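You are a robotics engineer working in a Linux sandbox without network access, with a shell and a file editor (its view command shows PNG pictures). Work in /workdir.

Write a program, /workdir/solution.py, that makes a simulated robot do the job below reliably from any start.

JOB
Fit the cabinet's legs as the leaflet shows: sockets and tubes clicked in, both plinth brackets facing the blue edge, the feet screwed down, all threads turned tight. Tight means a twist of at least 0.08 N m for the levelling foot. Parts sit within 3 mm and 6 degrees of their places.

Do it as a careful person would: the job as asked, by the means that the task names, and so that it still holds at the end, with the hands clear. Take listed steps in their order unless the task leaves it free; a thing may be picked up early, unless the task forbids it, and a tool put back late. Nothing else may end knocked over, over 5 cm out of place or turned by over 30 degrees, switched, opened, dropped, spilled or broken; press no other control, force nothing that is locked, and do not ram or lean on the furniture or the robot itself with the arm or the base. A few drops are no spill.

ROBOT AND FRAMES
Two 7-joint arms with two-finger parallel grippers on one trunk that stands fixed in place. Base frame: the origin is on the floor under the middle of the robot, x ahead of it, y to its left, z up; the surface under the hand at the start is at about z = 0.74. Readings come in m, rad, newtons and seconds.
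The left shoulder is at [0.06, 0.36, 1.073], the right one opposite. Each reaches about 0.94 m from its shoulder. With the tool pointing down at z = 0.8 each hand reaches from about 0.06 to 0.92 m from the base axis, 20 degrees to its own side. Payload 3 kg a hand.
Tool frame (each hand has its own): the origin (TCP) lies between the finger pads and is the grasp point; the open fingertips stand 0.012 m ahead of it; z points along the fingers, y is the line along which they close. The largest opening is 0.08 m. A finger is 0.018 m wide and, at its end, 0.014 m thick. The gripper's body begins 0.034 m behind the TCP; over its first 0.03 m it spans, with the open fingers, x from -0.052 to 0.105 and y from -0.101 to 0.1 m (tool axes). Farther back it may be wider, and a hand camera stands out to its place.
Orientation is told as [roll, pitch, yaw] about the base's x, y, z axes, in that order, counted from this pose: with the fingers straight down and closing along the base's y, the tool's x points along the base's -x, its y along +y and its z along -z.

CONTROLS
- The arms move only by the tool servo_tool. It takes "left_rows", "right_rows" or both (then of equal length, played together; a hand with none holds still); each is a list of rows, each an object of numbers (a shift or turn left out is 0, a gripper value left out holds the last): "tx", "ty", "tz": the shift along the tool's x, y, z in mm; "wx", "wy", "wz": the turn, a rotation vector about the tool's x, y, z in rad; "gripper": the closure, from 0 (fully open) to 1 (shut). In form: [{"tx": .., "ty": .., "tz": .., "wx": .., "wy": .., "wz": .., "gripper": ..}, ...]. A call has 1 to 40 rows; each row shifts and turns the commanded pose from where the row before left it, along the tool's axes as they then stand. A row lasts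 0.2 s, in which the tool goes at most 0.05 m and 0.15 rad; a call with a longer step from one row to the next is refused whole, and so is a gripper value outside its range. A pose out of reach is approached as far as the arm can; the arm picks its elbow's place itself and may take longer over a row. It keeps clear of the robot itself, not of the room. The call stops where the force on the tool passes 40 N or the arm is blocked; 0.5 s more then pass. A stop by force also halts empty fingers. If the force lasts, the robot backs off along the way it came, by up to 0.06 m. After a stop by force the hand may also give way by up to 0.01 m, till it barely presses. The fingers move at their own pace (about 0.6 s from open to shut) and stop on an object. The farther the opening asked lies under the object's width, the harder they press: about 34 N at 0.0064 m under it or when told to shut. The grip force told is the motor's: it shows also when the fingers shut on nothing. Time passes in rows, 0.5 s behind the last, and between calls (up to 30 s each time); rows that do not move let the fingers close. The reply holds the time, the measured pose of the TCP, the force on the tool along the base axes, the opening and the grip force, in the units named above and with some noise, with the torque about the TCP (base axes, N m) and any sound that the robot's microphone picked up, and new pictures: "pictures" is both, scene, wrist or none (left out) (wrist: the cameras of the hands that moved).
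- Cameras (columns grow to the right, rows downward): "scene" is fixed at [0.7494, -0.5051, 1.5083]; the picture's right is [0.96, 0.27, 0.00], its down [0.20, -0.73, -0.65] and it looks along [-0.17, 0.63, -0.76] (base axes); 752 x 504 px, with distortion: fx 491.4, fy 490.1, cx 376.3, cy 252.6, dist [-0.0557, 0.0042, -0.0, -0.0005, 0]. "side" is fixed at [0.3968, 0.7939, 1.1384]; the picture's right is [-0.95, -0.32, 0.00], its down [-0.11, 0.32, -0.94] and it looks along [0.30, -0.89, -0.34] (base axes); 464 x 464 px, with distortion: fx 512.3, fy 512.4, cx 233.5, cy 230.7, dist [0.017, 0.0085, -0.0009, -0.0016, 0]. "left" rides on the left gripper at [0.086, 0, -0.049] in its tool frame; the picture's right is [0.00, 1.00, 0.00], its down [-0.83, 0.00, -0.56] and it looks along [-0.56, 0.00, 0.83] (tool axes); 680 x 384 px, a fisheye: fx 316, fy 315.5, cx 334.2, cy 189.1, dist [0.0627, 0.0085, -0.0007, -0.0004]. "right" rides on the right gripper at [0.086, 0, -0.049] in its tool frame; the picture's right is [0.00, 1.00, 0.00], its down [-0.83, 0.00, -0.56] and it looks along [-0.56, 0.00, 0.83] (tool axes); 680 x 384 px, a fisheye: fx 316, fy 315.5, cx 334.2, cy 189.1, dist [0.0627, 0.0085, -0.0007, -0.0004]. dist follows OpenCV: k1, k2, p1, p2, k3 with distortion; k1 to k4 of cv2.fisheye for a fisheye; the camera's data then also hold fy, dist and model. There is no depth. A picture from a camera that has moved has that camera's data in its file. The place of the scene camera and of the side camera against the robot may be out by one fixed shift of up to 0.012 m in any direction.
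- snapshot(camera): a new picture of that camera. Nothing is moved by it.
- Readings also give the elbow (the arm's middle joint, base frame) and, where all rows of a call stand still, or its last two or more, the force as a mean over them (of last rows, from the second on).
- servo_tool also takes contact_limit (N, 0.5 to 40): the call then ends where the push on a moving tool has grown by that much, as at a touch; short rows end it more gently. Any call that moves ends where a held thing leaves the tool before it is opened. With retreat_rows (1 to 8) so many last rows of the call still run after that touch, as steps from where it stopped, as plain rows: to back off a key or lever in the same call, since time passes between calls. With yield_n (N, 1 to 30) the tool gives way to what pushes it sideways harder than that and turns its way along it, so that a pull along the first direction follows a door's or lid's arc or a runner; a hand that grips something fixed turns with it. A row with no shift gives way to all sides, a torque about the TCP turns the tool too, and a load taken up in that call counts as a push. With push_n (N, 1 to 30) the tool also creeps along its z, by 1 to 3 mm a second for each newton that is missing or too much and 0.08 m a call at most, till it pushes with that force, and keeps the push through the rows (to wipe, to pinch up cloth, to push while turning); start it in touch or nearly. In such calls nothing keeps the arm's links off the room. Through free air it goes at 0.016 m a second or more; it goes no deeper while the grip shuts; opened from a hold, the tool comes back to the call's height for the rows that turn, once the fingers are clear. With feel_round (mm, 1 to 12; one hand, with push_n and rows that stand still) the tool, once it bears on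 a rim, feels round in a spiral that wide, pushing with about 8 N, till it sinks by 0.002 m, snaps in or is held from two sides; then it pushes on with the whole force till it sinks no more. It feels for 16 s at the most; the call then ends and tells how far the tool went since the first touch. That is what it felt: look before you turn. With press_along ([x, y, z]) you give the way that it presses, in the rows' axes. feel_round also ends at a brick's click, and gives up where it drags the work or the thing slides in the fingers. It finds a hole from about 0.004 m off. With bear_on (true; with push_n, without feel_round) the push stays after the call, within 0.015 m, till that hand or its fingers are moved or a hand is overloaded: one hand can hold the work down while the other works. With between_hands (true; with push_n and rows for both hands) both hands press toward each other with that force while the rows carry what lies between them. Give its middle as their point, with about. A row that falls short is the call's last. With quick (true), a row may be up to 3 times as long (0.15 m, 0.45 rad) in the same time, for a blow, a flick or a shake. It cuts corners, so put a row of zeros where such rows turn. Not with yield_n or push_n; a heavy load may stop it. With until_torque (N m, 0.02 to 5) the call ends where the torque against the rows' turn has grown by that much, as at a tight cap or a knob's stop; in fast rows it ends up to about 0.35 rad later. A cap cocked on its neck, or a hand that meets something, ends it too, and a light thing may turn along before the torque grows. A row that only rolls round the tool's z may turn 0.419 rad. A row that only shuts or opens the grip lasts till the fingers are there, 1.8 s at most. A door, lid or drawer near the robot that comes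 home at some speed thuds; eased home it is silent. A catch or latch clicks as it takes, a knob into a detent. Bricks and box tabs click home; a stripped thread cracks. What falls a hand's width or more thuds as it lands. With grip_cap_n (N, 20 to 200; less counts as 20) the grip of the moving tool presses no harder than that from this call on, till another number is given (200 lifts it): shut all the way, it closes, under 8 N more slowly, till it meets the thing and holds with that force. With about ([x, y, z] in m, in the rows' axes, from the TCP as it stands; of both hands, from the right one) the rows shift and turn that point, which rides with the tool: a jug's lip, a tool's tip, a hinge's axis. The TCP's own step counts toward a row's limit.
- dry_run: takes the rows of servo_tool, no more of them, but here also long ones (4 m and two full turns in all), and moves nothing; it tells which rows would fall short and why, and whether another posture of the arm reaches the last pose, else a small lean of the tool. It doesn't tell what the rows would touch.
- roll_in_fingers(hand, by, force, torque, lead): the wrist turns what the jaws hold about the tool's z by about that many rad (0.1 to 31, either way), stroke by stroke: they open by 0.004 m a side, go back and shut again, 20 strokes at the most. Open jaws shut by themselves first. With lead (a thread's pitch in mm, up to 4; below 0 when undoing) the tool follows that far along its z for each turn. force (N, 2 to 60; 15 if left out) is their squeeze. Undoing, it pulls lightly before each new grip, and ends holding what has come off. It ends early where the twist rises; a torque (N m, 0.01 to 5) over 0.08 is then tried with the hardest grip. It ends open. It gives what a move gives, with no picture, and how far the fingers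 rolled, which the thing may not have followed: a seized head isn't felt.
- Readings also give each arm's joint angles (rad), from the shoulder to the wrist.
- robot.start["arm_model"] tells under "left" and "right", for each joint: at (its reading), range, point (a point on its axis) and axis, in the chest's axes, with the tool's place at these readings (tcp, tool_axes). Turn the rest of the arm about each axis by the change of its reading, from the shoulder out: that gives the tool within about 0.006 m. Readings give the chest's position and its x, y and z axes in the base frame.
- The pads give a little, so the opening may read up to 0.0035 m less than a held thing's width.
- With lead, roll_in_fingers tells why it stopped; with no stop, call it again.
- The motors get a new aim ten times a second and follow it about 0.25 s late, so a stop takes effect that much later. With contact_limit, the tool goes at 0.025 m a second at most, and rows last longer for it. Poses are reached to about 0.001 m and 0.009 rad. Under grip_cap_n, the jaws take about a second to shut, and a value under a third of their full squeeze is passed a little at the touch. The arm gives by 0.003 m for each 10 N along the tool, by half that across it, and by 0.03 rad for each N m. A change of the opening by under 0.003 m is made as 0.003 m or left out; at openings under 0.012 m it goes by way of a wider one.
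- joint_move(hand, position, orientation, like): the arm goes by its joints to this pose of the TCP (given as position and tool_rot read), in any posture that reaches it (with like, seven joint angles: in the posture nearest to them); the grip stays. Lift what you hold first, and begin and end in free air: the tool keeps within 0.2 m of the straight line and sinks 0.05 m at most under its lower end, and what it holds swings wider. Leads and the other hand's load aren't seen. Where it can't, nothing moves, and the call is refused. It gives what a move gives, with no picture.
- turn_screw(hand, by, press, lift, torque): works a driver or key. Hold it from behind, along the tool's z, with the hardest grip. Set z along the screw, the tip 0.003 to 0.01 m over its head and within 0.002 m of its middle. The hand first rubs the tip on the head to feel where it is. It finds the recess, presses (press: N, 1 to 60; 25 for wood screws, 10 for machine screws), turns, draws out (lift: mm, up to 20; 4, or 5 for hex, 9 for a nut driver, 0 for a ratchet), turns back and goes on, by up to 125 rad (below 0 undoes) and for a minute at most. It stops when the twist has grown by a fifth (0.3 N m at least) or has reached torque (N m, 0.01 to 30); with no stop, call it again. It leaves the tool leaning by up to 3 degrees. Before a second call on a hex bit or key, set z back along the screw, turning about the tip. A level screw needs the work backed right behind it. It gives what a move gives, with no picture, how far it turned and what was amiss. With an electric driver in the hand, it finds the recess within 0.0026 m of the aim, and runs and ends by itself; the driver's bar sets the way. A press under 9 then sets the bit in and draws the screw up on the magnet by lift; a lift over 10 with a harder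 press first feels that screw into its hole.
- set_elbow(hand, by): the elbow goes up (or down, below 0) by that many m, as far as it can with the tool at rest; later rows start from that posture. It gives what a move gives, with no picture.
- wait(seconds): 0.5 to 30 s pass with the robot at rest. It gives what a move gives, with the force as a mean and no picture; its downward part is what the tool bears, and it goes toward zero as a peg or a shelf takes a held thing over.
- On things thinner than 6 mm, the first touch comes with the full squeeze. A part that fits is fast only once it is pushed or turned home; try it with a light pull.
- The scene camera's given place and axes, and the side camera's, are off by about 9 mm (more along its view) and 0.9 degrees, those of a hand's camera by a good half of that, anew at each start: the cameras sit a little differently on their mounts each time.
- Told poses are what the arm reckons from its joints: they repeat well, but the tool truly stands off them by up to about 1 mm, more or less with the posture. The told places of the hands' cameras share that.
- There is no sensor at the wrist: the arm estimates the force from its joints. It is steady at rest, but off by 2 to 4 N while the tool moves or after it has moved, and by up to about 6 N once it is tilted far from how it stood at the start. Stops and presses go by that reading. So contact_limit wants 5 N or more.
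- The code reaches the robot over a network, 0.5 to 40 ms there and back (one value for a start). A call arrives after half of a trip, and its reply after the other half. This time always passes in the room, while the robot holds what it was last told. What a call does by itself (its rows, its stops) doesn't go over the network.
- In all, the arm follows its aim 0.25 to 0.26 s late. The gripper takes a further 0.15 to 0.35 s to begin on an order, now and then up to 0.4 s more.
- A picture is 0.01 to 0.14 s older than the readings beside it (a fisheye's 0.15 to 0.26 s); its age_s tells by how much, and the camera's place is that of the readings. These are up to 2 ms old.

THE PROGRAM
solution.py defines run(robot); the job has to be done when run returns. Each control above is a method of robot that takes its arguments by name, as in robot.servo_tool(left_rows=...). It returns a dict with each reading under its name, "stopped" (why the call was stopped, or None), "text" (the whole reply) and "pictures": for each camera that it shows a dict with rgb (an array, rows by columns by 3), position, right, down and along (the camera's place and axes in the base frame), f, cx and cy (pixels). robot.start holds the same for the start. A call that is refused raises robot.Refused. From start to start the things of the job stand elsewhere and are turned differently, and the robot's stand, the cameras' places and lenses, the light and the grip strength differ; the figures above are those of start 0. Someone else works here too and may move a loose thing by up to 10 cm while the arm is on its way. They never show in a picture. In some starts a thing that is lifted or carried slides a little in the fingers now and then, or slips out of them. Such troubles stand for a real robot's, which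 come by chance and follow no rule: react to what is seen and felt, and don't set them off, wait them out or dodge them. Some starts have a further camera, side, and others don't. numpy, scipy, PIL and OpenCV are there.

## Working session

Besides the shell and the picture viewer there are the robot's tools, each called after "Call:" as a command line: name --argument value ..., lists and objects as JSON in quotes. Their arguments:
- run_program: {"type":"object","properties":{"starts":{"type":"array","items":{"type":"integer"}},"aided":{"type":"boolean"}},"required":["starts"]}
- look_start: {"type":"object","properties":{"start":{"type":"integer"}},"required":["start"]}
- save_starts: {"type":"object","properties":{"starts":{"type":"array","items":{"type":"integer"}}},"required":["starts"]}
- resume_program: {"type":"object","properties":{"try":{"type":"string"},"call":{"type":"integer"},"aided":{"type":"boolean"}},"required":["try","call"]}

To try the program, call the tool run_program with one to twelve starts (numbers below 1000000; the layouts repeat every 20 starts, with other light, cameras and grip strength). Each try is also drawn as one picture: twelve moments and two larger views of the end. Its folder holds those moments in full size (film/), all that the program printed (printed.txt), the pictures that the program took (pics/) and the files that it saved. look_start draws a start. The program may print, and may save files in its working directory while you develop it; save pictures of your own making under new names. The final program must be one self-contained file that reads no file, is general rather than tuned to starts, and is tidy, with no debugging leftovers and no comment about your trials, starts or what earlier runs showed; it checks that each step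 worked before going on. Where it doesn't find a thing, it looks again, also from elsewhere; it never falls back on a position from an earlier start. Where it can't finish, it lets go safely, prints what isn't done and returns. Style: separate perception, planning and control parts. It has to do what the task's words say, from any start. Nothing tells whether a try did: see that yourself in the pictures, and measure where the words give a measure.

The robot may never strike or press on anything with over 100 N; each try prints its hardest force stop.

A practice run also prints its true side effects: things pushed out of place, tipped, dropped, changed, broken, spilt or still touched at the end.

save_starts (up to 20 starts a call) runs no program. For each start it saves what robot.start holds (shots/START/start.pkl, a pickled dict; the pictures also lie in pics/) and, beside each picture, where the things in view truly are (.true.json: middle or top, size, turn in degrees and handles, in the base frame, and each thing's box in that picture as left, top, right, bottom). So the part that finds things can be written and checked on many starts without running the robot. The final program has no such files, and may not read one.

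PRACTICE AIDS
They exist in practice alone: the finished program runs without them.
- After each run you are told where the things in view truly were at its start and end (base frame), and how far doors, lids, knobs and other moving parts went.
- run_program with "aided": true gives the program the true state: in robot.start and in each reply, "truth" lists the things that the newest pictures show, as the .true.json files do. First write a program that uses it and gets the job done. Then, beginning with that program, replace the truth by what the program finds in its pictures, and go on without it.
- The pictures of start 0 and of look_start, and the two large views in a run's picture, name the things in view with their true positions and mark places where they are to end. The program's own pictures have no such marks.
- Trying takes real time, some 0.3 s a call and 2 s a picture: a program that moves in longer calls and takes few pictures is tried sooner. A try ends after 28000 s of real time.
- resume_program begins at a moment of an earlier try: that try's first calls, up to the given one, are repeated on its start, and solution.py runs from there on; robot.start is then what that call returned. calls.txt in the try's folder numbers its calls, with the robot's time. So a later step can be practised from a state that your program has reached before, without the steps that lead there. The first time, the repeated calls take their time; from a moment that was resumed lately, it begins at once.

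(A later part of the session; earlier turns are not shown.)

```bash
cd /workdir; cat src/4_planning.py
```

```text
# ======================================================================================
# Planning: what stands where, how to grip it, where to take it and by which way
# ======================================================================================

MOST_LEAN = np.radians(62)   # of the hand from straight down
MOST_SKEW = np.radians(47)   # the same while it leads a part into a leg
MOST_REGRIPS = 4
MOST_PLANS = 12              # of one kind to put to the robot
MARGINS = (0.012, 0.004)     # room for the hand: wished for, and the least
ELBOW_ROOM = 0.14            # within which one part may hinder the grip on another
BACK_OFF = 0.06              # from where a grip is approached, and a part is held over its place


@dataclass(eq=False)
class Leg:
    name: str
    base: np.ndarray         # middle of its hole at the panel's top
    needs: list              # the shapes that it gets, in order
    fitted: list = field(default_factory=list)
    threaded: bool = False   # whether its foot is known to have taken the thread


class Scene:
    """What is known of the panel, the parts and the things round them."""

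    def __init__(self, panel):
        self.panel = panel
        self.legs = [Leg(f"leg {i + 1}", panel(hole), [s for s in KIT if s is not BRACKET or hole[0] > 0])
                     for i, hole in enumerate(HOLES)]
        self.loose = []
        self.furniture = []
        self.furnish()

    def furnish(self):
        """Model what carries the kit from where its parts stand, and keep off the leaflet behind it."""
        def block(half, top, pose, name="wood"):
            return Part(Shape(name, (Box((-half[0], half[0]), (-half[1], half[1]), (top - 0.12, top)),)), pose)

        def under(points, border, top):
            low, high = (f(self.panel.local(np.array(points))[:, :2], axis=0) for f in (np.min, np.max))
            return block((high - low) / 2 + border, top, self.panel @ Pose(np.r_[(low + high) / 2, 0]))

        standing = {shape: [p.pose.p for p in self.loose if p.shape is shape and p.upright] for shape in KIT}
        slope = turn(-1.15 * Y)
        behind = self.panel.p + 0.185 * X - 2 * PANEL_THICKNESS * Z + slope @ (0.2 * X)
        kit = sum(standing.values(), list(self.panel(1.35 * HOLES)))
        self.furniture = [under(kit, 0.04, -PANEL_THICKNESS),
                          block((0.6, 0.9), 0, Pose(np.r_[self.panel.p[:2] + (0.36, 0), TABLE_TOP])),
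                          block((0.2, 0.34), 0, Pose(behind, slope), "leaflet"),
                          block(PANEL_HALF, 0, self.panel, "panel"),
                          *(block(half, -0.004, self.panel) for half in CLEATS_HALF),
                          *(under(standing[shape], 0.032, top) for shape, top in STAND_TOPS.items() if standing[shape]),
                          *(Part(PEG, Pose(point)) for point in standing[TUBE])]

    @property
    def board(self):
        return self.furniture[0]

    def place(self, shape, leg, height=None):
        """The pose of a shape on a leg's axis: as fitted, or at this height over the panel."""
        return Pose(leg.base + (shape.seat if height is None else height) * Z, self.panel.R)

    def stack(self, leg):
        return [Part(shape, self.place(shape, leg)) for shape in leg.fitted]

    def parts(self, without=None):
        fitted = [part for leg in self.legs for part in self.stack(leg)]
        return [part for part in self.loose + fitted if not part.same(without)]

    def obstacles(self, without=None):
        return self.parts(without) + self.furniture

    def missing(self):
        there = [part.shape for part in self.parts()]
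        return {shape: count - there.count(shape) for shape, count in KIT.items()}

    def entered(self, shape, leg):
        """The loose part of this shape that already stands in its place on the leg, if any."""
        for part in self.loose:
            if (part.shape is shape and part.pose.tilt < 0.2 and apart(part.pose.p, leg.base) < 0.005
                    and part.pose.p[2] < leg.base[2] + shape.mouth - 0.0015):
                return part
        return None

    def free(self, shape):
        taken = [self.entered(shape, leg) for leg in self.legs if shape in leg.needs and shape not in leg.fitted]
        return [part for part in self.loose if part.shape is shape and part not in taken]


# ---- room for the hand ----

def lean(tool):
    return np.pi - tool.tilt


def backed(tool, by):
    return tool.shifted(-by * tool.axis)


def wrist(tool, shoulder):
    """About where the arm's wrist joint is when the tool stands so."""
    inward = (shoulder - tool.p) * (1, 1, 0)
    return tool.p - 0.207 * tool.axis + 0.088 * unit(inward - (inward @ tool.axis) * tool.axis)


@lru_cache(maxsize=None)
def hand_points(gap_mm):
    """Points on the hand, and a factor on their distances: the fingers may pass closer."""
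    tips = np.vstack([box.skin(0.007) for box in fingers(gap_mm / 1000)])
    palm = np.vstack([box.skin(0.016) for box in PALM])
    return np.vstack([tips, palm]), np.r_[np.full(len(tips), 3.0), np.ones(len(palm))]


@lru_cache(maxsize=256)
def bounds(shape, pose, margin):
    corners = pose(shape.corners)
    return corners.min(0) - margin, corners.max(0) + margin


def hand_clears(tool, gap, obstacles, margin, load=None):
    """Whether the hand, and a load given in its frame, keep this far from the obstacles."""
    points, factors = hand_points(round(gap * 1000))
    if load is not None:
        points, factors = np.vstack([points, load.points]), np.r_[factors, np.ones(len(load.shape.skin))]
    points = tool(points)
    for obstacle in obstacles:
        low, high = bounds(obstacle.shape, obstacle.pose, margin)
        near = np.flatnonzero(points[:, 2] < high[2])
        near = near[((points[near] > low) & (points[near] < high)).all(1)]
        if len(near) and (obstacle.distance(points[near]) * factors[near]).min() <= margin:
            return False
    return True


def clears(arm, tool, gap, obstacles, margin, load=None):
    """The same for hand, load and wrist."""
    joint = wrist(tool, arm.shoulder)
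    tall = (o for o in obstacles if bounds(o.shape, o.pose, margin)[1][2] > joint[2] - WRIST_RADIUS)
    return (hand_clears(tool, gap, obstacles, margin, load)
            and all(obstacle.distance(joint) > WRIST_RADIUS + margin for obstacle in tall))


def accessible(arm, tool, gap, obstacles, margin):
    """Whether the arm can come to this pose, and leave it, along the fingers or from above."""
    ways = ((0, 0), (1, 0), (0.33, 0), (0.67, 0), (0, 0.5), (1, 0.5))
    poses = (backed(tool, back * BACK_OFF).shifted(up * BACK_OFF * Z) for back, up in ways)
    return (all(clears(arm, pose, gap, obstacles, margin) for pose in poses)
            and arm.may_reach(tool) and arm.may_reach(backed(tool, BACK_OFF)))


def route(arm, goal, gap, obstacles, load=None):
    """Stretches of poses that lead up, across no higher than need be, and down to the goal.

    An empty hand rises once; a load stays low and rises in steps as things come in its way.
    """
    stretches, start = [], arm.pose
    for level in np.arange(min(start.p[2], goal.p[2]), TABLE_TOP + 0.5, 0.015):
        across = arm.between(start.at_height(max(level, start.p[2])),
                             goal.at_height(level if load else max(level, goal.p[2])))
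        free = list(takewhile(lambda pose: clears(arm, pose, gap, obstacles, 0.018, load), across))
        if len(free) == len(across):
            return stretches + [free[:1], free, [goal]]
        if load and len(free) > 2:
            stretches, start = stretches + [free[:1], free], free[-1]
    raise Setback("no free way for the hand")


# ---- grips ----

@dataclass(frozen=True, eq=False)
class Grasp:
    """A way for the hand to sit on a kind of part."""
    hold: Pose       # of the tool, in the part's frame
    least: float     # opening once the part has turned square to the pads
    width: float     # opening at the first touch
    cost: float

    @property
    def opening(self):
        return min(WIDEST, self.width + 0.014)


@dataclass(eq=False)
class Grip:
    """A grasp by one arm on one part."""
    arm: "Arm"
    grasp: Grasp
    part: Part
    guise: Pose      # the part's pose as this grip counts it
    hold: Pose       # the grasp's at first, then as it is found to be
    cost: float

    @property
    def tool(self):
        return self.guise @ self.hold

    def fits(self, obstacles, margin):
        return accessible(self.arm, self.tool, self.grasp.opening, obstacles, margin)


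@dataclass
class Plan:
    grip: Grip
    goal: Pose = None    # of the part
    stops: tuple = ()    # poses that the tool has to reach after the grip
    enters: bool = False  # whether the goal is in a leg

    @property
    def arm(self):
        return self.grip.arm

    @property
    def poses(self):
        return [backed(self.grip.tool, BACK_OFF), self.grip.tool, *self.stops]


@lru_cache(maxsize=None)
def grasps(shape):
    """The grasps in which only the pads touch a shape."""
    found, part = [], Part(shape, Pose(0 * Z))
    for spot in shape.holds:
        for roll, skew, twist in np.radians(list(product(spot.rolls, spot.skews, spot.twists))):
            axes = turn(roll * Z) @ turn(skew * Y) @ DOWN @ turn(twist * Z)
            aslant = abs(wrap(4 * twist)) / 4
            width = (spot.width + FINGER_WIDTH * np.sin(aslant)) / np.cos(aslant)
            grasp = Grasp(Pose(np.array(spot.point) - spot.depth * axes[:, 2], axes), spot.width, width,
                          spot.cost + skew ** 2 + 0.5 * (abs(skew) > 0.01) + aslant)
            if all(hand_clears(grasp.hold, gap, [part], 0.001) for gap in (width + 0.003, grasp.opening)):
                found.append(grasp)
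    return found


def guises(part, step):
    """The poses that a part may as well be said to have, spun about its axis in steps of so many degrees."""
    if not part.shape.round:
        return [part.pose]
    ends = [part.pose] + [part.pose @ Pose(part.shape.length * Z, turn(np.pi * X))] * part.shape.ends_alike
    return [Pose(end.p, R) for end in ends
            for R in turn(heading(end.axis) * Z) @ turn(end.tilt * Y) @ turn(angles(step)[:, None] * Z)]


def grips(part, ways, step=15):
    """The grips on a part that these ways (arm, grasp) give, with a cost for being askew, awkward or tried."""
    found, poses = [], guises(part, step)
    ups = np.array([pose.R[2] for pose in poses])
    for arm, grasp in ways:
        slopes = ups @ grasp.hold.R
        for k in np.flatnonzero((-slopes[:, 2] >= np.cos(MOST_LEAN)) & (np.abs(slopes[:, 1]) < 0.55)):
            tool = poses[k] @ grasp.hold
            tries = sum(tool.near(pose, 0.008, 0.45) for pose in part.tried)
            if tries < 3 and arm.may_reach(tool):
                cost = grasp.cost + lean(tool) ** 2 + 2 * abs(slopes[k, 1]) + arm.strain(tool) + 1.5 * tries
                found.append(Grip(arm, grasp, part, poses[k], grasp.hold, cost))
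    return found


def cheapest(options):
    return sorted(options, key=lambda option: option.cost)


def working_plans(scene, arms, part):
    """Grips along the axis of a part that stands on a leg."""
    ways = [(arm, grasp) for arm in arms for grasp in grasps(part.shape) if lean(grasp.hold) < 0.01]
    options, obstacles = grips(part, ways), scene.obstacles(part)
    for grip in options:
        arm = grip.arm
        grip.cost += apart(arm.pose.p, part.pose.p) + 0.2 * abs(arm.yaw(grip.tool) - arm.yaw(arm.pose))
    return (Plan(grip) for margin, grip in product(MARGINS, cheapest(options)) if grip.fits(obstacles, margin))


# ---- taking a part to its leg ----

def entries(scene, arm, grasp, part, leg, margin):
    """The poses in which an arm with this grasp can lead a part into the leg, each with the tool's stops."""
    shape, own = part.shape, scene.stack(leg)
    others = [other for other in scene.obstacles(part) if apart(other.pose.p, leg.base) > 1e-6]
    height, fitted = shape.mouth - shape.entry - 0.003, part.at(scene.place(shape, leg)).points
    if any(other.distance(fitted).min() < 0.002 for other in scene.loose if other is not part):
        return
    for angle in angles(15) if shape.round else [0.0]:
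        goal = scene.place(shape, leg, height) @ Pose(0 * Z, turn(angle * Z))
        tool = goal @ grasp.hold
        over = tool.shifted((shape.mouth + BACK_OFF - height) * Z)
        deepest = tool.shifted(-min(0.02, height - shape.seat) * Z)
        if (lean(tool) <= MOST_SKEW and arm.may_reach(over) and hand_clears(tool, grasp.width, own, 0.002)
                and accessible(arm, deepest, grasp.opening, others, margin)):
            yield goal, (over, deepest)


def fitting_plans(scene, arms, parts, leg):
    """Grips on some parts that also suit leading them into the leg, the best first."""
    options = [grip for part in parts
               for grip in grips(part, product(arms, (g for g in grasps(part.shape) if lean(g.hold) <= MOST_SKEW)))]
    for grip in options:
        grip.cost += 0.5 * apart(grip.part.pose.p, leg.base)
    ways_in = lru_cache(maxsize=None)(lambda *how: list(entries(scene, *how)))
    for margin, grip in product(MARGINS, cheapest(options)):
        arm, part = grip.arm, grip.part
        ends = ways_in(arm, grip.grasp, part, leg, margin)
        if ends and grip.fits(scene.obstacles(part), margin):
            goal, stops = min(ends, key=lambda end: arm.strain(end[1][1])
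                              + 0.05 * abs(arm.yaw(end[1][1]) - arm.yaw(grip.tool)))
            yield Plan(grip, goal, stops, enters=True)


def lowest_release(scene, grip, axes, leg):
    """How low over the panel a held part gets before the hand meets the leg."""
    shape = grip.part.shape
    heights = np.arange(shape.mouth - shape.entry, shape.seat, -0.001)
    free = [hand_clears(Pose(leg.base + height * Z, axes) @ grip.hold, grip.grasp.width, scene.stack(leg), 0.002)
            for height in heights]
    return heights[max(0, (free + [False]).index(False) - 1)]


def next_leg(scene, arms, shape, legs):
    """The leg to go on with: one whose part is already in, else the one with the least choice."""
    def choice(leg):
        able = [arm for arm in arms if arm.may_reach(arm.facing(leg.base + 0.1 * Z))]
        return sum(arm.may_reach(arm.facing(part.middle)) for arm in able for part in scene.free(shape))

    return min(legs, key=lambda leg: (scene.entered(shape, leg) is None, choice(leg), leg.base[1]))


# ---- setting a part down to take it anew ----

def flat_spots(scene, obstacles):
    """Points on the board that have a level, empty top all round them."""
    eye = scene.panel.p + 1000 * Z
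    disc = np.array([v for v in product(*[np.arange(-0.048, 0.05, 0.008)] * 2, [0]) if np.linalg.norm(v) < 0.05])
    grid = np.array(list(product(np.arange(-0.08, 0.11, 0.03), np.arange(-0.28, 0.29, 0.04), [0])))
    spots = []
    for point in scene.panel(grid[np.argsort(np.linalg.norm(grid, axis=1))]):
        tops = eye[2] - np.min([obstacle.cast(eye, unit(point + disc - eye)) for obstacle in obstacles], axis=0)
        if np.ptp(tops) < 0.002 and tops[0] > TABLE_TOP + 0.01 and all(apart(point, s) > 0.05 for s in spots):
            spots.append(np.r_[point[:2], tops.mean()])
    return spots


def resting_places(scene, part, rests, away_from):
    """Places to set a part down: each is the part at rest, then as it may also be let go."""
    shape, places = part.shape, []
    spots = [spot for spot in flat_spots(scene, scene.obstacles(part))
             if all(apart(spot, other.middle) > ELBOW_ROOM for other in away_from)]
    for spot, rest, yaw in product(spots, rests, turn(angles(30)[:, None] * Z)):
        poses = [Pose(spot, yaw @ axes) @ Pose(-shape.length / 2 * Z) for axes in rest]
        levels = [spot[2] + 0.008 * (not pose.near(poses[0], 1, 0.55)) for pose in poses]  # steep ones need room
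        place = [part.at(pose.shifted((z - pose(shape.skin)[:, 2].min()) * Z)) for pose, z in zip(poses, levels)]
        if all(other.distance(place[0].points).min() > 0.015 for other in scene.parts(part)):
            places.append(place)
    return places


def setting_down_plans(scene, arms, part, leg, away_from=()):
    """Moves after which a part can be taken for the leg, at once or after as few more as may be.

    The search goes backward from the grasps that suit the leg: to the places where those can
    be taken, to the grasps that can leave a part there, and so on. Failing that, the part is
    only brought into the open as it lies.
    """
    obstacles, margin = scene.obstacles(part), 1.5 * min(MARGINS)
    ways = list(product(arms, grasps(part.shape)))
    starts = {}
    for least, grip in product(MARGINS, cheapest(grips(part, ways))):
        if (grip.arm, grip.grasp) not in starts and grip.fits(obstacles, least):
            starts[grip.arm, grip.grasp] = grip
    if not starts:
        return

    def releases(place, by):
        return (end for end in cheapest(grip for pose in place for grip in grips(pose, by, 90))
                if end.fits(obstacles, margin))

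    def plans(place):
        for end in islice(releases(place, starts), 1):
            yield Plan(starts[end.arm, end.grasp], end.guise, (end.tool.shifted(0.04 * Z), end.tool))

    places = {place[0]: place for place in resting_places(scene, part, part.shape.rests, away_from)}
    useful = [way for way in ways if any(entries(scene, *way, part, leg, margin))]
    for _ in range(MOST_REGRIPS):
        reached = []
        for grip in cheapest(grip for pose in places for grip in grips(pose, useful, 90)):
            if grip.part in places and grip.fits(obstacles, margin):
                reached.append(places.pop(grip.part))
                yield from plans(reached[-1])
        ways, useful = [way for way in ways if way not in useful], []
        for place in reached:
            useful += {(end.arm, end.grasp): 0 for end in releases(place, [way for way in ways if way not in useful])}
    for place in resting_places(scene, part, [[part.pose.R]], [part, *away_from]):
        yield from plans(place)


def clearing_plans(scene, arms, part, leg):
    """Moves that set aside a loose neighbour, first the one that bars the most grips on a part."""
    neighbours = [other for shape in KIT for other in scene.free(shape)
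                  if other is not part and apart(other.middle, part.middle) < ELBOW_ROOM]
    fixed = [thing for thing in scene.obstacles(part) if thing not in neighbours]
    options = [grip for grip in grips(part, product(arms, grasps(part.shape))) if grip.fits(fixed, min(MARGINS))]
    barred = {other: sum(not grip.fits([other], min(MARGINS)) for grip in options) for other in neighbours}
    for other in sorted(filter(barred.get, neighbours), key=barred.get, reverse=True):
        yield from islice(setting_down_plans(scene, arms, other, leg, [part]), MOST_PLANS)


# ---- pushing with a fingertip ----

LEVER = 0.018    # from the middle of a bracket's plate to where it is pushed


@dataclass
class Push:
    arm: "Arm"
    gap: float
    track: list      # the tool's poses: off the part, nearly at it, and at the end
    along: np.ndarray
    cost: float

    @property
    def poses(self):
        return [backed(self.track[0], BACK_OFF), *self.track]


def pushes(scene, arms, part, spots, along, margins):
    """Ways to take a fingertip's leading corner through three spots, the best first."""
    options, obstacles = [], scene.obstacles(part)
    for gap, leaning, toward, roll in product((0.0, WIDEST), np.radians((15, 30, 45, 55)), angles(15), angles(30)):
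        axes = turn(toward * Z) @ turn(leaning * Y) @ turn(roll * Z) @ DOWN
        corners = np.array(list(product((-0.009, 0.009), (-gap / 2 - 0.014, gap / 2 + 0.014), (0.012,)))) @ axes.T
        track = [Pose(spot - corners[np.argmax(corners @ along)], axes) for spot in spots]
        cost = 0.5 * leaning ** 2 + abs(axes[:, 1] @ along) + 0.5 * (gap > 0)
        options += [Push(arm, gap, track, along, cost + arm.strain(track[-1]))
                    for arm in arms if arm.may_reach(track[-1])]
    for margin, push in product(margins, cheapest(options)):
        arm, gap, (first, near, last) = push.arm, push.gap, push.track
        way = arm.between(last.shifted(0.002 * along), near, 0.015)
        if (all(clears(arm, pose, gap, obstacles, margin) for pose in way) and hand_clears(near, gap, [part], 0.001)
                and accessible(arm, first, gap, obstacles + [part], margin)):
            yield push


def turning_pushes(scene, arms, part, by):
    """Pushes that turn a bracket on its leg by an angle, going round with one end of its plate."""
    goal, beyond = (part.at(part.pose.turned(turn(angle * Z), part.pose.p)) for angle in (by, by + 0.15 * np.sign(by)))
    end, along = BRACKET.solids[-1].high * (1, 0, 0.6) + np.sign(by) * LEVER * Y, -goal.pose.R[:, 0]
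    spots = [part.pose(end * (1, 0.5, 1) + 0.014 * X), part.pose(end * (1, 0.8, 1) + 0.003 * X), goal.pose(end)]
    return (push for push in pushes(scene, arms, part, spots, along, MARGINS)
            if hand_clears(push.track[-1].shifted(-0.002 * along), push.gap, [goal, beyond], 0.001))


def freeing_pushes(scene, arms, part):
    """Pushes that slide a part which no grip gets at toward more room, without taking it near the board's edge."""
    def room(shift):
        return min(ELBOW_ROOM, *(apart(other.middle, part.middle + shift) for other in scene.parts(part)))

    def slides(shift):
        inside = scene.board.distance(np.r_[(part.middle + shift)[:2], TABLE_TOP - 0.04]) < -0.03
        return inside and all(thing.distance(part.points + share * shift).min() > -0.003
                              for thing, share in product(scene.obstacles(part), (0.25, 0.5, 0.75, 1)))

    shifts = [length * turn(angle * Z)[:, 0] for length in (0.06, 0.03) for angle in angles(20)]
    shifts = [shift for shift in shifts if room(shift) > room(0) + 0.01 and slides(shift)]
    for shift, rise in product(sorted(shifts, key=room, reverse=True)[:6], (0.002, 0.010)):
        along = unit(shift)
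        behind = part.middle + rise * Z - 0.1 * along
        touch = behind + min(part.cast(behind, along[None])[0], 0.1) * along
        spots = [touch - 0.012 * along, touch - 0.005 * along, touch + shift]
        yield from islice(pushes(scene, arms, part, spots, along, MARGINS[-1:]), 3)


def bringing_plans(scene, arms, shape, leg):
    """Moves toward getting a part into the leg. Fallen parts come first, as they may lie in the way."""
    for upright in (False, True):
        parts = [part for part in scene.free(shape) if part.upright == upright]
        yield from islice(fitting_plans(scene, arms, parts, leg), MOST_PLANS)
        for part in parts:
            yield from islice(setting_down_plans(scene, arms, part, leg), MOST_PLANS)
    for part in scene.free(shape):
        yield from clearing_plans(scene, arms, part, leg)
        yield from freeing_pushes(scene, arms, part)
```

```bash
cd /workdir; cat src/5_control.py
```

```text
# ======================================================================================
# Control: one arm's moves, grips and pictures
# ======================================================================================

class Arm:
    """One arm. Its poses are the told ones plus an offset, which makes both arms agree."""

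    def __init__(self, robot, side):
        self.robot, self.side = robot, side
        model = robot.start["arm_model"][side]
        joints = np.array(model["point"]) + robot.start["chest position"]
        self.shoulder = joints[0]
        self.upper, self.fore = np.linalg.norm(joints[3] - joints[0]), np.linalg.norm(joints[5] - joints[3])
        self.span = self.upper + self.fore - 0.012
        self.crook = np.arccos(abs(unit(joints[5] - joints[3]) @ model["axis"][4]))
        self.first_joints = [float(angle) for angle in model["at"]]
        sense = -np.sign(np.dot(model["axis"][6], model["tool_axes"][2]))
        self.yaw_middle = sense * np.mean(model["range"][6])
        self.yaw_play = np.ptp(model["range"][6]) / 2 - 0.25
        self.offset = np.zeros(3)
        self.correction = Pose(np.zeros(3))
        self.clicks = 0  # of parts going home, less those of parts popping out
        self.holding = False
        self._read(robot.start)
        self.first_view = self._view(robot.start)
        self.camera = self.pose.inverse() @ self.first_view.told

    def _read(self, reply):
        turned = Rotation.from_euler("xyz", reply[f"{self.side}_tool_rot"]).as_matrix()
        self.pose = Pose(np.array(reply[f"{self.side}_position"]) + self.offset, turned @ DOWN)
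        self.gap = reply[f"{self.side}_finger_gap"]
        self.joints = reply[f"{self.side}_joint angles"]
        heard = str(reply.get("heard"))
        self.clicks += heard.count("snap") + heard.count("click") - heard.count("pop")
        return reply

    def _view(self, reply):
        picture = dict(reply["pictures"][self.side])
        picture["position"] = np.array(picture["position"]) + self.offset
        return View(picture, self.pose, self.gap, self.correction)

    def set_offset(self, offset):
        self.pose = self.pose.shifted(offset - self.offset)
        self.offset = offset

    # ---- what the arm can do ----

    @property
    def twisted(self):
        """Whether the upper arm has wandered far round from its first posture, which costs reach."""
        return abs(self.joints[2] - self.first_joints[2]) > 1.2

    def bearing(self, point):
        return heading(point - self.shoulder)

    def facing(self, point):
        """The pose with the fingers straight down at a point and the camera toward the shoulder."""
        return Pose(point, turn(self.bearing(point) * Z) @ DOWN)

    def sighting(self, point, swerve, slant, distance):
        """The pose in which the camera sees a point, above the fingers, along a line so turned and so slanted."""
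        about = turn((0.5 * self.bearing(point) + swerve) * Z)
        axes = about @ turn((0.47 - slant) * Y) @ DOWN
        eye = point + distance * about @ (-np.sin(slant), 0, np.cos(slant))
        return Pose(eye - axes @ self.camera.p, axes)

    def yaw(self, tool):
        """The hand's turn about the vertical, counted on through the last joint's range."""
        middle = self.bearing(tool.p) + self.yaw_middle
        return middle + wrap(heading((swing(tool.axis, -Z) @ tool.R @ DOWN)[:, 0]) - middle)

    def may_reach(self, tool):
        """Whether the arm takes this pose with its elbow up and its wrist bent the usual way."""
        out = wrist(tool, self.shoulder) - self.shoulder
        length = np.linalg.norm(out)
        if not 0.25 < length < self.span:
            return False
        slope = (np.arcsin(out[2] / length) - self.crook
                 - np.arccos((self.fore ** 2 + length ** 2 - self.upper ** 2) / (2 * self.fore * length)))
        under = np.sin(slope) * unit(out * (1, 1, 0)) - np.cos(slope) * Z
        return tool.axis @ under > 0.08 and abs(self.yaw(tool) - self.bearing(tool.p) - self.yaw_middle) < self.yaw_play

    def strain(self, tool):
        """A small cost for a hand that is turned far or stretched far."""
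        stretch = np.linalg.norm(wrist(tool, self.shoulder) - self.shoulder) / self.span
        return 0.05 * (self.yaw(tool) - self.bearing(tool.p)) ** 2 + 0.3 * stretch ** 8

    def between(self, start, end, step=0.04, twist=0.14):
        """Poses from start to end, turning the way round that the last joint allows."""
        yaws = self.yaw(start), self.yaw(end)
        leans = [Rotation.from_matrix(swing(-Z, pose.axis)).as_rotvec() for pose in (start, end)]
        angle = abs(yaws[1] - yaws[0]) + np.linalg.norm(leans[1] - leans[0])
        count = int(np.ceil(max(np.linalg.norm(end.p - start.p) / step, angle / twist, 1)))
        return [Pose((1 - s) * start.p + s * end.p,
                     turn((1 - s) * leans[0] + s * leans[1]) @ turn(((1 - s) * yaws[0] + s * yaws[1]) * Z) @ DOWN)
                for s in np.linspace(0, 1, count + 1)]

    def _rows(self, stretches, step, twist=0.14):
        """Rows through each stretch of poses, with a rest after each so that no corner is cut."""
        rows, last = [], self.pose
        for stretch in stretches:
            for goal in stretch:
                for pose in self.between(last, goal, step * 1.001, twist * 1.02)[1:]:
                    change = last.inverse() @ pose
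                    values = np.r_[change.p * 1000, Rotation.from_matrix(change.R).as_rotvec()]
                    if np.abs(values).max() > 1e-6:
                        rows.append(dict(zip(("tx", "ty", "tz", "wx", "wy", "wz"), map(float, values))))
                    last = pose
            if rows and rows[-1]:
                rows.append({})
        return rows or [{}]

    def reaches(self, poses):
        """Ask the robot whether it gets through these poses."""
        rows = self._rows([poses], 0.5, 1.0)
        try:
            return "every row is in reach" in self.robot.dry_run(**{f"{self.side}_rows": rows})["text"]
        except self.robot.Refused:
            return False

    # ---- moving ----

    def _call(self, control, **arguments):
        try:
            reply = self._read(control(**arguments))
        except self.robot.Refused as refusal:
            raise Setback(f"a move was refused: {refusal}") from refusal
        if "left the tool" in str(reply["stopped"]):
            self.holding = False
            raise Setback("the part slipped out of the fingers")
        return reply

    def _servo(self, rows, **options):
        return self._call(self.robot.servo_tool, **{f"{self.side}_rows": rows}, **options)

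    def travel(self, stretches, step=0.04, gap=None, look=False):
        """Move through free air; with look, come to rest and give the camera's view.

        The fingers go to the gap once the first of several stretches has taken them clear.
        """
        rows = self._rows(stretches, step) + [{}] * look
        if gap is not None:
            clear = len(self._rows(stretches[:-1][:1], step)) - 1
            rows[clear] = dict(rows[clear], gripper=1 - gap / WIDEST)
        for first in range(0, len(rows), 40):
            last = first + 40 >= len(rows)
            reply = self._servo(rows[first:first + 40], **({"pictures": "wrist"} if look and last else {}))
            if reply["stopped"]:
                raise Setback(f"the {self.side} arm was stopped on its way")
        if not self.pose.near(stretches[-1][-1], 0.012, 0.08):
            raise Setback(f"the {self.side} arm fell short of its goal")
        return self._view(reply) if look else None

    def unwind(self, goal):
        """Go to a pose by the joints, into the posture nearest to the first one."""
        orientation = Rotation.from_matrix(goal.R @ DOWN).as_euler("xyz")
        self._call(self.robot.joint_move, hand=self.side, position=(goal.p - self.offset).tolist(),
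                   orientation=orientation.tolist(), like=self.first_joints)

    def go(self, goal, step=0.04, **options):
        return self.travel([[goal]], step, **options)

    def settle_at(self, goal, step=0.015):
        """Go to a pose and take out what is left of the error."""
        self.go(goal, step)
        for _ in range(2):
            if apart(self.pose.p, goal.p) > 0.0006:
                self.go(goal)

    def creep(self, goal, limit=8, step=0.005):
        """Go slowly, ending at a touch; tells whether the way was free."""
        rows = self._rows([[goal]], step)
        return not any(self._servo(rows[first:first + 40], contact_limit=limit)["stopped"]
                       for first in range(0, len(rows), 40))

    def set_gap(self, gap):
        self._servo([{"gripper": 1 - gap / WIDEST}])
        self.holding = False

    def close_on(self, grasp):
        self._servo([{"gripper": 1.0}])
        self.check_hold(grasp)

    def check_hold(self, grasp):
        self.holding = max(grasp.least - 0.007, 0.0015) < self.gap < grasp.width + 0.005
        if not self.holding:
            raise Setback(f"the fingers stand {self.gap * 1000:.0f} mm apart instead of {grasp.least * 1000:.0f} mm")

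    def _down(self):
        return [float(v) for v in self.pose.R.T @ -Z]

    def feel_in(self):
        """Lower the held part lightly, feeling round for the opening if it lands on the rim."""
        self._servo([{}] * 3, push_n=8, feel_round=4, press_along=self._down())

    def push(self, force):
        """Press straight down; gives the height that the TCP got to.

        It eases off slowly, since a sudden release lets the part spring out again.
        """
        if force <= 30:
            self._servo([{}] * 10, push_n=force, yield_n=3)
        else:
            self.creep(self.pose.shifted(-0.04 * Z), force)
        height = self.pose.p[2]
        self._servo(self._rows([[self.pose.shifted(0.026 * Z)]], 0.001))
        return height

    def screw(self, angle, torque):
        """Roll the foot in the fingers; tells whether it ended at that torque."""
        reply = self._call(self.robot.roll_in_fingers, hand=self.side, by=angle, force=15, torque=torque,
                           lead=THREAD_PITCH_MM)
        return "rose to the torque" in reply["text"]
```

```bash
cd /workdir; cat src/6_job.py
```

```text
# ======================================================================================
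# The job
# ======================================================================================

PATIENCE = 20                                                     # moves for one part on one leg
ROUND_VIEWS = ((0.0, 0.1), (0.0, 0.8), (1.2, 0.6), (-1.2, 0.6))   # (turn, slant) of the line of sight
CLOSE_VIEWS = ((0.0, 0.05), (0.0, 0.6), (1.4, 0.5), (-1.4, 0.5), (0.0, -0.3), (0.7, 0.35), (-0.7, 0.35),
               (2.2, 0.4), (-2.2, 0.4), (0.7, 0.7), (-0.7, 0.7))
BRACKET_VIEWS = ((0.0, 0.6), (0.7, 0.6), (-0.7, 0.6))
SURE = 0.45                                                       # share of an outline that confirms a part
SQUARE = np.radians(3.5)                                          # how far a bracket may be turned


class Job:
    def __init__(self, robot):
        self.arms = [Arm(robot, "left"), Arm(robot, "right")]
        self.scene = None
        self.working = self.arms[0]
        self.upset = False     # whether a setback has still to be recovered from
        self.clicks_due = 0
        self.doubts = []

    # ---- getting about ----

    def obstacles(self):
        return self.scene.obstacles() if self.scene else []

    def park(self, arm):
        rest = Pose(arm.shoulder + (0.38, 0.12 * np.sign(arm.shoulder[1]), 0.0), DOWN)
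        if np.linalg.norm(arm.pose.p - rest.p) < 0.02:
            return
        self.working = arm
        try:
            arm.travel(route(arm, rest, WIDEST, self.obstacles()), gap=WIDEST)
            if not arm.twisted:
                return
        except Setback:
            if arm.pose.p[2] < rest.p[2] - 0.07:
                raise
        arm.unwind(rest)

    def make_way(self, arm):
        for other in self.arms:
            if other is not arm or (arm.twisted and not arm.holding):
                self.park(other)
        self.working = arm

    def choose(self, plans, purpose):
        """The first of the plans whose poses the robot says that it reaches."""
        for plan in islice(plans, 4 * MOST_PLANS):
            self.make_way(plan.arm)
            if plan.arm.reaches(plan.poses):
                return plan
        raise Impasse(f"no way to {purpose}")

    def move(self, arm, goal, gap=WIDEST, load=None, look=True):
        """Take the hand to a pose, with the other arm out of the way."""
        self.make_way(arm)
        way = route(arm, goal, max(gap, arm.gap), self.obstacles(), load)
        return arm.travel(way, gap=None if load else gap, look=look)

    # ---- looking ----

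    def nearest_arm(self, point):
        return min(self.arms, key=lambda arm: apart(arm.shoulder, point) - 0.1 * (arm is self.working))

    def look_round(self, point, sights=ROUND_VIEWS, distance=0.32, arm=None):
        """Views of a point from those of the given directions that an arm can take."""
        arm = arm or self.nearest_arm(point)
        self.make_way(arm)
        views = []
        for sight in sights:
            for tool in (arm.sighting(point, *sight, distance + more) for more in (0, 0.05)):
                if arm.may_reach(tool) and clears(arm, tool, WIDEST, self.obstacles(), 0.025) and arm.reaches([tool]):
                    views.append(self.move(arm, tool))
                    break
        return views

    def look_closely(self, point):
        """Close views of a point, from directions in which nothing known hides it."""
        arm = self.nearest_arm(point)

        def open_to_view(sight):
            tool = arm.sighting(point, *sight, 0.25)
            line = np.linspace(point, tool(arm.camera.p), 30)[3:]
            return arm.may_reach(tool) and all(part.distance(line).min() > 0.004 for part in self.scene.parts())

        return self.look_round(point, sorted(list(filter(open_to_view, CLOSE_VIEWS))[:5]), 0.21, arm)

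    def locate_panel(self):
        for arm in self.arms:
            panel = find_panel(arm.first_view)
            if panel:
                return panel
        for x, y, arm in product((0.62, 0.45, 0.75), (0.05, 0.25, 0.45), self.arms):
            point = np.array([x, y * np.sign(arm.shoulder[1]), TABLE_TOP])
            for view in self.look_round(point, ((0.0, 0.4),), 0.42, arm):
                panel = find_panel(view)
                if panel:
                    return panel
        raise Impasse("the panel was not found")

    def survey(self):
        """Find the panel, calibrate both hand cameras on its holes, and find the parts."""
        panel, views, sides = self.locate_panel(), [], []
        for arm in self.arms:
            side = np.sign(arm.shoulder[1]) * Y
            own = self.look_round(panel.p + 0.05 * side, ROUND_VIEWS + ((0.0, 0.45),), 0.36, arm)
            own += self.look_round(panel.p + 0.25 * side, ROUND_VIEWS, 0.34, arm)
            arm.correction, seen = calibrate(own, panel)
            if self.scene is None:
                panel, self.scene = seen, Scene(seen)
            arm.set_offset(panel.p - seen.p)
            for view in own:
                view.shift(arm.offset)
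            views += own
            sides.append(panel.p + 0.25 * side)
        self.scene.loose = self.search(views, sides, fallen=False)
        self.scene.furnish()
        if any(self.scene.missing().values()):
            self.take_stock(panel.p)
            self.scene.furnish()

    def search(self, views, places, **how):
        scene = self.scene
        return find_parts(views, scene.parts(), scene.furniture, scene.missing(), places, **how)

    def take_stock(self, place):
        """Look round a place, then farther afield, until all loose parts are accounted for."""
        scene, views = self.scene, []
        farther = [scene.panel.p + (x, y, 0) for x, y in product((0, 0.15, -0.15), (0, -0.25, 0.25, -0.45, 0.45))]
        stations = [np.r_[place[:2], scene.panel.p[2]]]
        stations += sorted((s for s in farther if apart(s, place) > 0.1), key=lambda s: apart(s, place))
        for station in stations:
            views = views[-8:] + self.look_round(station)
            self.recheck(views, station)
            for guess in self.search(views, [station], fallen=True, least=0.3):
                if any(scene.missing().values()):
                    close = self.look_closely(guess.middle)
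                    close += views[-4:] * (len(close) < 4)
                    scene.loose += self.search(close, [guess.middle], fallen=True, within=0.09)
            if not any(scene.missing().values()):
                return

    def recheck(self, views, station):
        """Forget the loose parts near a station that are no longer where they were."""
        for part in [p for p in self.scene.loose if apart(p.middle, station) < 0.2]:
            showing = [view for view in views if view.shows(view.project(part.middle), 25)]
            if len(showing) >= 2:
                spread = [0.003] * 3 + [0.05 * (not part.upright)] * 2 + [0.05]
                part.pose, support = refine(part, showing, self.scene.obstacles(part), spread)
                if support < SURE:
                    self.scene.loose.remove(part)

    def sight_part(self, part, view):
        """Correct a loose part's pose from a close view."""
        fallen = not part.upright
        spread = (0.004, 0.004, 0.0005 * fallen, 0.02 * fallen, 0.02 * fallen, 0.1)
        pose, support = refine(part, [view], self.scene.obstacles(part), spread, windows=(10, 5, 3, 2))
        if support < SURE:
            if len(part.tried) > 2 and part in self.scene.loose:
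                self.scene.loose.remove(part)
            raise Setback(f"the {part.shape.name} is not where it was")
        part.pose = pose

    def sight_leg(self, leg, view, held):
        """Correct a leg's place if a close view shows its hole or what stands in it."""
        stack = [part for part in self.scene.stack(leg) if part.shape.round]
        mark = stack[-1] if stack else Part(HOLE, Pose(leg.base))
        pose, support = refine(mark, [view], self.scene.parts(mark) + [held], (0.004, 0.004, 0, 0, 0, 0),
                               windows=(10, 5, 3, 2))
        if support > SURE:
            leg.base = leg.base + pose.p - mark.pose.p

    def sight_hold(self, grip, view):
        """Correct the hold if the view shows that the part has slid in the fingers."""
        tool = view.tool
        held = grip.part.at(tool @ grip.hold.inverse())
        pose, support = find_in_hand(held, view, self.obstacles())
        slid = np.linalg.norm(pose(held.shape.skin) - held.points, axis=1).max()
        if support > SURE and (slid > 0.002 or not held.shape.round):
            grip.hold = pose.inverse() @ tool
        return grip.part.at(tool @ grip.hold.inverse())

    def sight_entered(self, part, leg, views):
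        """Find how a part stands on its leg; gives its height over its seat."""
        seat = self.scene.place(part.shape, leg).p
        pose, support = find_on_leg(part, seat, views, self.scene.obstacles(part))
        if support < SURE:
            raise Setback(f"the {part.shape.name} is not seen on {leg.name}")
        part.pose = pose
        return pose.p[2] - seat[2]

    # ---- handling ----

    def approach(self, grip):
        """Bring the open fingers round the part, after a last close look at it."""
        arm, part = grip.arm, grip.part
        part.pose = grip.guise
        part.tried.append(grip.tool)
        self.sight_part(part, self.move(arm, backed(grip.tool, BACK_OFF), grip.grasp.opening))
        grip.guise = part.pose
        arm.settle_at(backed(grip.tool, BACK_OFF - 0.015))
        if not arm.creep(grip.tool):
            raise Setback(f"the fingers met something on their way to the {part.shape.name}")

    def pick(self, grip):
        self.approach(grip)
        grip.arm.close_on(grip.grasp)
        grip.hold = grip.part.pose.inverse() @ grip.arm.pose
        self.scene.loose.remove(grip.part)

    def carry(self, grip, goal):
        """Take the held part to a pose and give the view from there."""
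        view = self.move(grip.arm, goal @ grip.hold, grip.grasp.width, grip.part.at(grip.hold.inverse()))
        grip.arm.check_hold(grip.grasp)
        return view

    def let_go(self, grip, look):
        arm = grip.arm
        grip.part.pose = arm.pose @ grip.hold.inverse()
        arm.set_gap(grip.grasp.opening)
        return arm.go(backed(arm.pose, BACK_OFF), 0.02, look=look)

    def set_down(self, grip, goal):
        self.sight_hold(grip, self.carry(grip, goal.shifted(0.04 * Z)))
        arm, end = grip.arm, goal @ grip.hold
        arm.settle_at(end.shifted(0.025 * Z))
        arm.creep(end.shifted(-0.003 * Z), 6)
        if arm.pose.p[2] > end.p[2] + 0.006 and goal.tilt < 0.01:
            arm.feel_in()
        self.let_go(grip, look=False)
        self.take_stock(goal.p)

    def lead_in(self, grip, axes, leg):
        """Lead the held part into its place on the leg, far enough for it to stay there."""
        arm, shape = grip.arm, grip.part.shape
        for _ in range(4):
            view = self.carry(grip, Pose(leg.base + (shape.mouth + BACK_OFF) * Z, axes))
            held = self.sight_hold(grip, view)
            if shape.round:
                axes = swing(held.pose.axis, Z) @ held.pose.R
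            self.sight_leg(leg, view, held)
            over = Pose(leg.base + (shape.mouth + 0.004) * Z, axes) @ grip.hold
            arm.settle_at(over)
            if shape.round or not arm.creep(over.shifted(-(shape.entry + 0.007) * Z), 5, 0.0015):
                arm.feel_in()
            if (arm.pose @ grip.hold.inverse()).p[2] < leg.base[2] + shape.mouth - shape.entry:
                if not shape.round:
                    self.run_down(grip, axes, leg)
                self.scene.loose.append(grip.part)
                self.sight_entered(grip.part, leg, [self.let_go(grip, look=True)])
                return
            arm.go(arm.pose.shifted(0.02 * Z), 0.005)
        raise Setback(f"the {shape.name} did not go in")

    def run_down(self, grip, axes, leg):
        """Take the held bracket down the tube as far as the hand gets, and turn it to face the right way."""
        arm = grip.arm
        low = leg.base[2] + lowest_release(self.scene, grip, axes, leg)
        arm.creep(arm.pose.shifted((low - (arm.pose @ grip.hold.inverse()).p[2]) * Z))
        held = self.sight_hold(grip, arm.go(arm.pose, look=True))
        error = wrap(heading(held.pose.R[:, 0]) - heading(axes[:, 0]))
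        if abs(error) > np.radians(1):
            arm.creep(arm.pose.turned(turn(-error * Z), held.pose.p), 12)

    def bring(self, shape, leg):
        """Put a part into the leg, or where that can't be done at once, make one easier to take."""
        scene = self.scene
        try:
            plan = self.choose(bringing_plans(scene, self.arms, shape, leg), f"take a {shape.name}")
        except Impasse:
            scene.loose = [part for part in scene.loose if part not in scene.free(shape)]
            raise
        if isinstance(plan, Push):
            self.nudge(plan, 0.0)
            return self.take_stock(plan.track[-1].p)
        grip = plan.grip
        self.pick(grip)
        try:
            if plan.enters:
                self.lead_in(grip, plan.goal.R, leg)
            else:
                self.set_down(grip, plan.goal)
        except Setback as setback:
            if not grip.arm.holding:
                raise
            print(f"The {shape.name} goes back: {setback}")
            self.set_down(grip, grip.guise)

    # ---- making fast ----

    @property
    def clicks_owed(self):
        return self.clicks_due - sum(arm.clicks for arm in self.arms)

    def click_in(self, part, leg):
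        """Press on the part's rim with the fingertips until it sits and no click is owed."""
        shape, rim = part.shape, part.shape.solids[-1]
        grip = self.choose(working_plans(self.scene, self.arms, part), f"press the {shape.name}").grip
        arm, gap = grip.arm, rim.radius + rim.bore - 0.011
        home = Pose(self.scene.place(shape, leg).p + (shape.length + 0.012) * Z, grip.tool.R)
        proud = part.pose.p[2] - leg.base[2] - shape.seat
        self.move(arm, home.shifted((proud + 0.02) * Z), gap, look=False)
        for force in (30, 40, 30, 40):
            arm.settle_at(home.shifted((proud + 0.004) * Z))
            if arm.push(force) - home.p[2] < 0.004 and self.clicks_owed <= 0:
                return
        view = arm.go(home.shifted((proud + 0.05) * Z), 0.015, gap=grip.grasp.opening, look=True)
        if self.sight_entered(part, leg, [view]) > 0.003:
            raise Impasse(f"the {shape.name} does not go home")

    def square(self, part, leg):
        """See that the bracket lies on the collar with its plate to the blue edge; else nudge it there."""
        def measure():
            height = self.sight_entered(part, leg, self.look_round(part.middle, BRACKET_VIEWS, 0.25))
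            return height, wrap(heading(self.scene.panel.R[:, 0]) - heading(part.pose.R[:, 0]))

        depths = {-1: 0.0, 1: 0.0}  # how far past the planned end the push goes, for each way round
        proud, error = measure()
        for _ in range(8):
            if abs(error) < SQUARE and proud < 0.003:
                return
            side = 1 if error > 0 else -1
            by = side * (min(abs(error), 0.44) if abs(error) >= SQUARE else 0.2)
            plan = self.choose(turning_pushes(self.scene, self.arms, part, by), "turn the bracket")
            finished, expected = self.nudge(plan, depths[side]), error - by
            proud, error = measure()
            depths[side] += finished * np.clip(side * wrap(error - expected) * LEVER, -0.004, 0.004)
        raise Impasse("the bracket does not lie square")

    def nudge(self, plan, depth):
        """Push a part with a fingertip, so much past the planned end; tells whether the push went all the way."""
        arm, (outside, first, near, last) = plan.arm, plan.poses
        self.move(arm, outside, plan.gap, look=False)
        if not arm.creep(first):
            raise Setback("the fingers met something on their way to a push")
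        arm.settle_at(near, 0.005)
        finished = arm.creep(last.shifted(depth * plan.along), 10, 0.002)
        arm.travel([[arm.pose.shifted(-0.008 * plan.along)], [outside]], 0.01)
        return finished

    def screw_down(self, part, leg):
        """Turn the foot until the thread is tight, and try the twist once more."""
        grip = self.choose(working_plans(self.scene, self.arms, part), "turn the foot").grip
        arm, proud = grip.arm, part.pose.p[2] - leg.base[2] - FOOT.seat
        self.approach(grip)
        if not leg.threaded and proud < THREAD_LENGTH / 2:
            # It has slid past the start of the thread: set it on anew.
            arm.close_on(grip.grasp)
            arm.creep(arm.pose.shifted((THREAD_LENGTH + 0.004 - proud) * Z))
            arm.feel_in()
        leg.threaded = True
        turns = 2 * np.pi * THREAD_LENGTH * 1000 / THREAD_PITCH_MM
        tight = (arm.screw(turns + 12, 0.15) or arm.screw(turns, 0.15)) and arm.screw(1, 0.3)
        arm.set_gap(WIDEST)
        proud = self.sight_entered(part, leg, [arm.go(backed(arm.pose, BACK_OFF), 0.02, look=True)])
        if not tight or abs(proud) > 0.003:
            leg.threaded = tight
            raise Impasse("the foot is not down and tight")

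    # ---- the steps ----

    def release(self, arm):
        """Open the fingers, with what they hold set down first, and draw them back."""
        if arm.holding:
            arm.creep(arm.pose.at_height(TABLE_TOP + 0.015), 6)
        arm.set_gap(min(WIDEST, max(arm.gap, 0.03) + 0.015))
        arm.creep(backed(arm.pose, 0.04), 15)

    def persist(self, what, step):
        """Repeat a step, taking stock after each setback, until it tells that it is done or patience runs out."""
        patience = PATIENCE
        while patience > 0:
            patience -= 1
            try:
                if self.upset:
                    place = self.working.pose.p
                    self.release(self.working)
                    self.take_stock(place)
                    self.upset = False
                if step():
                    return True
            except Setback as setback:
                print(f"{what}: {setback}")
                self.upset = True
                patience -= 6 * isinstance(setback, Impasse)
        return False

    def advance(self, shape, leg):
        """The next move for one part on one leg; tells whether that part is done."""
        part = self.scene.entered(shape, leg)
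        if part is None:
            self.bring(shape, leg)
            return False
        {SOCKET: self.click_in, TUBE: self.click_in, BRACKET: self.square, FOOT: self.screw_down}[shape](part, leg)
        self.scene.loose.remove(part)
        leg.fitted.append(shape)
        return True

    def secure(self):
        """Press the legs together again, the nearest first, while a click is owed."""
        for leg in sorted(self.scene.legs, key=lambda leg: apart(leg.base, self.working.pose.p)):
            stack = [part for part in self.scene.stack(leg) if part.shape.round]
            if stack and self.clicks_owed > 0:
                self.click_in(stack[-1], leg)
        return True

    def fit(self, shape, leg):
        what = f"{shape.name} on {leg.name}"
        self.clicks_due += (shape in (SOCKET, TUBE)) - self.clicks_owed
        if self.persist(what, lambda: self.advance(shape, leg)):
            self.persist(what, self.secure)
            if self.clicks_owed > 0:
                self.doubts.append(f"a click at the {what}")

    def inspect(self, leg):
        """See once more to a leg's bracket, which turns freely, and to what may have popped out meanwhile."""
        self.square(Part(BRACKET, self.scene.place(BRACKET, leg)), leg)
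        return self.secure()

    def assemble(self):
        self.survey()
        for shape, _ in product(KIT, range(2)):
            legs = [leg for leg in self.scene.legs if leg.needs[len(leg.fitted):][:1] == [shape]]
            while legs:
                leg = next_leg(self.scene, self.arms, shape, legs)
                legs.remove(leg)
                self.fit(shape, leg)
        self.clicks_due -= self.clicks_owed
        for leg in self.scene.legs:
            if BRACKET in leg.fitted and not self.persist(f"bracket on {leg.name}", lambda: self.inspect(leg)):
                self.doubts.append(f"squaring the bracket on {leg.name}")

    def leave(self):
        """Put down what is still held, take both hands clear and say what is left undone."""
        for arm in sorted(self.arms, key=lambda arm: arm is not self.working):
            try:
                if self.upset and arm is self.working:
                    self.release(arm)
                self.park(arm)
            except Setback as setback:
                print(f"The {arm.side} hand could not be taken clear: {setback}")
        undone = ["all of it"] if self.scene is None else self.doubts + [
            f"{shape.name} on {leg.name}" for leg in self.scene.legs for shape in leg.needs[len(leg.fitted):]]
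        print("Not done: " + ", ".join(undone) if undone else "All four legs are fitted.")


def run(robot):
    job = Job(robot)
    try:
        job.assemble()
    except Setback as setback:
        print(f"Stopped: {setback}")
    job.leave()
```

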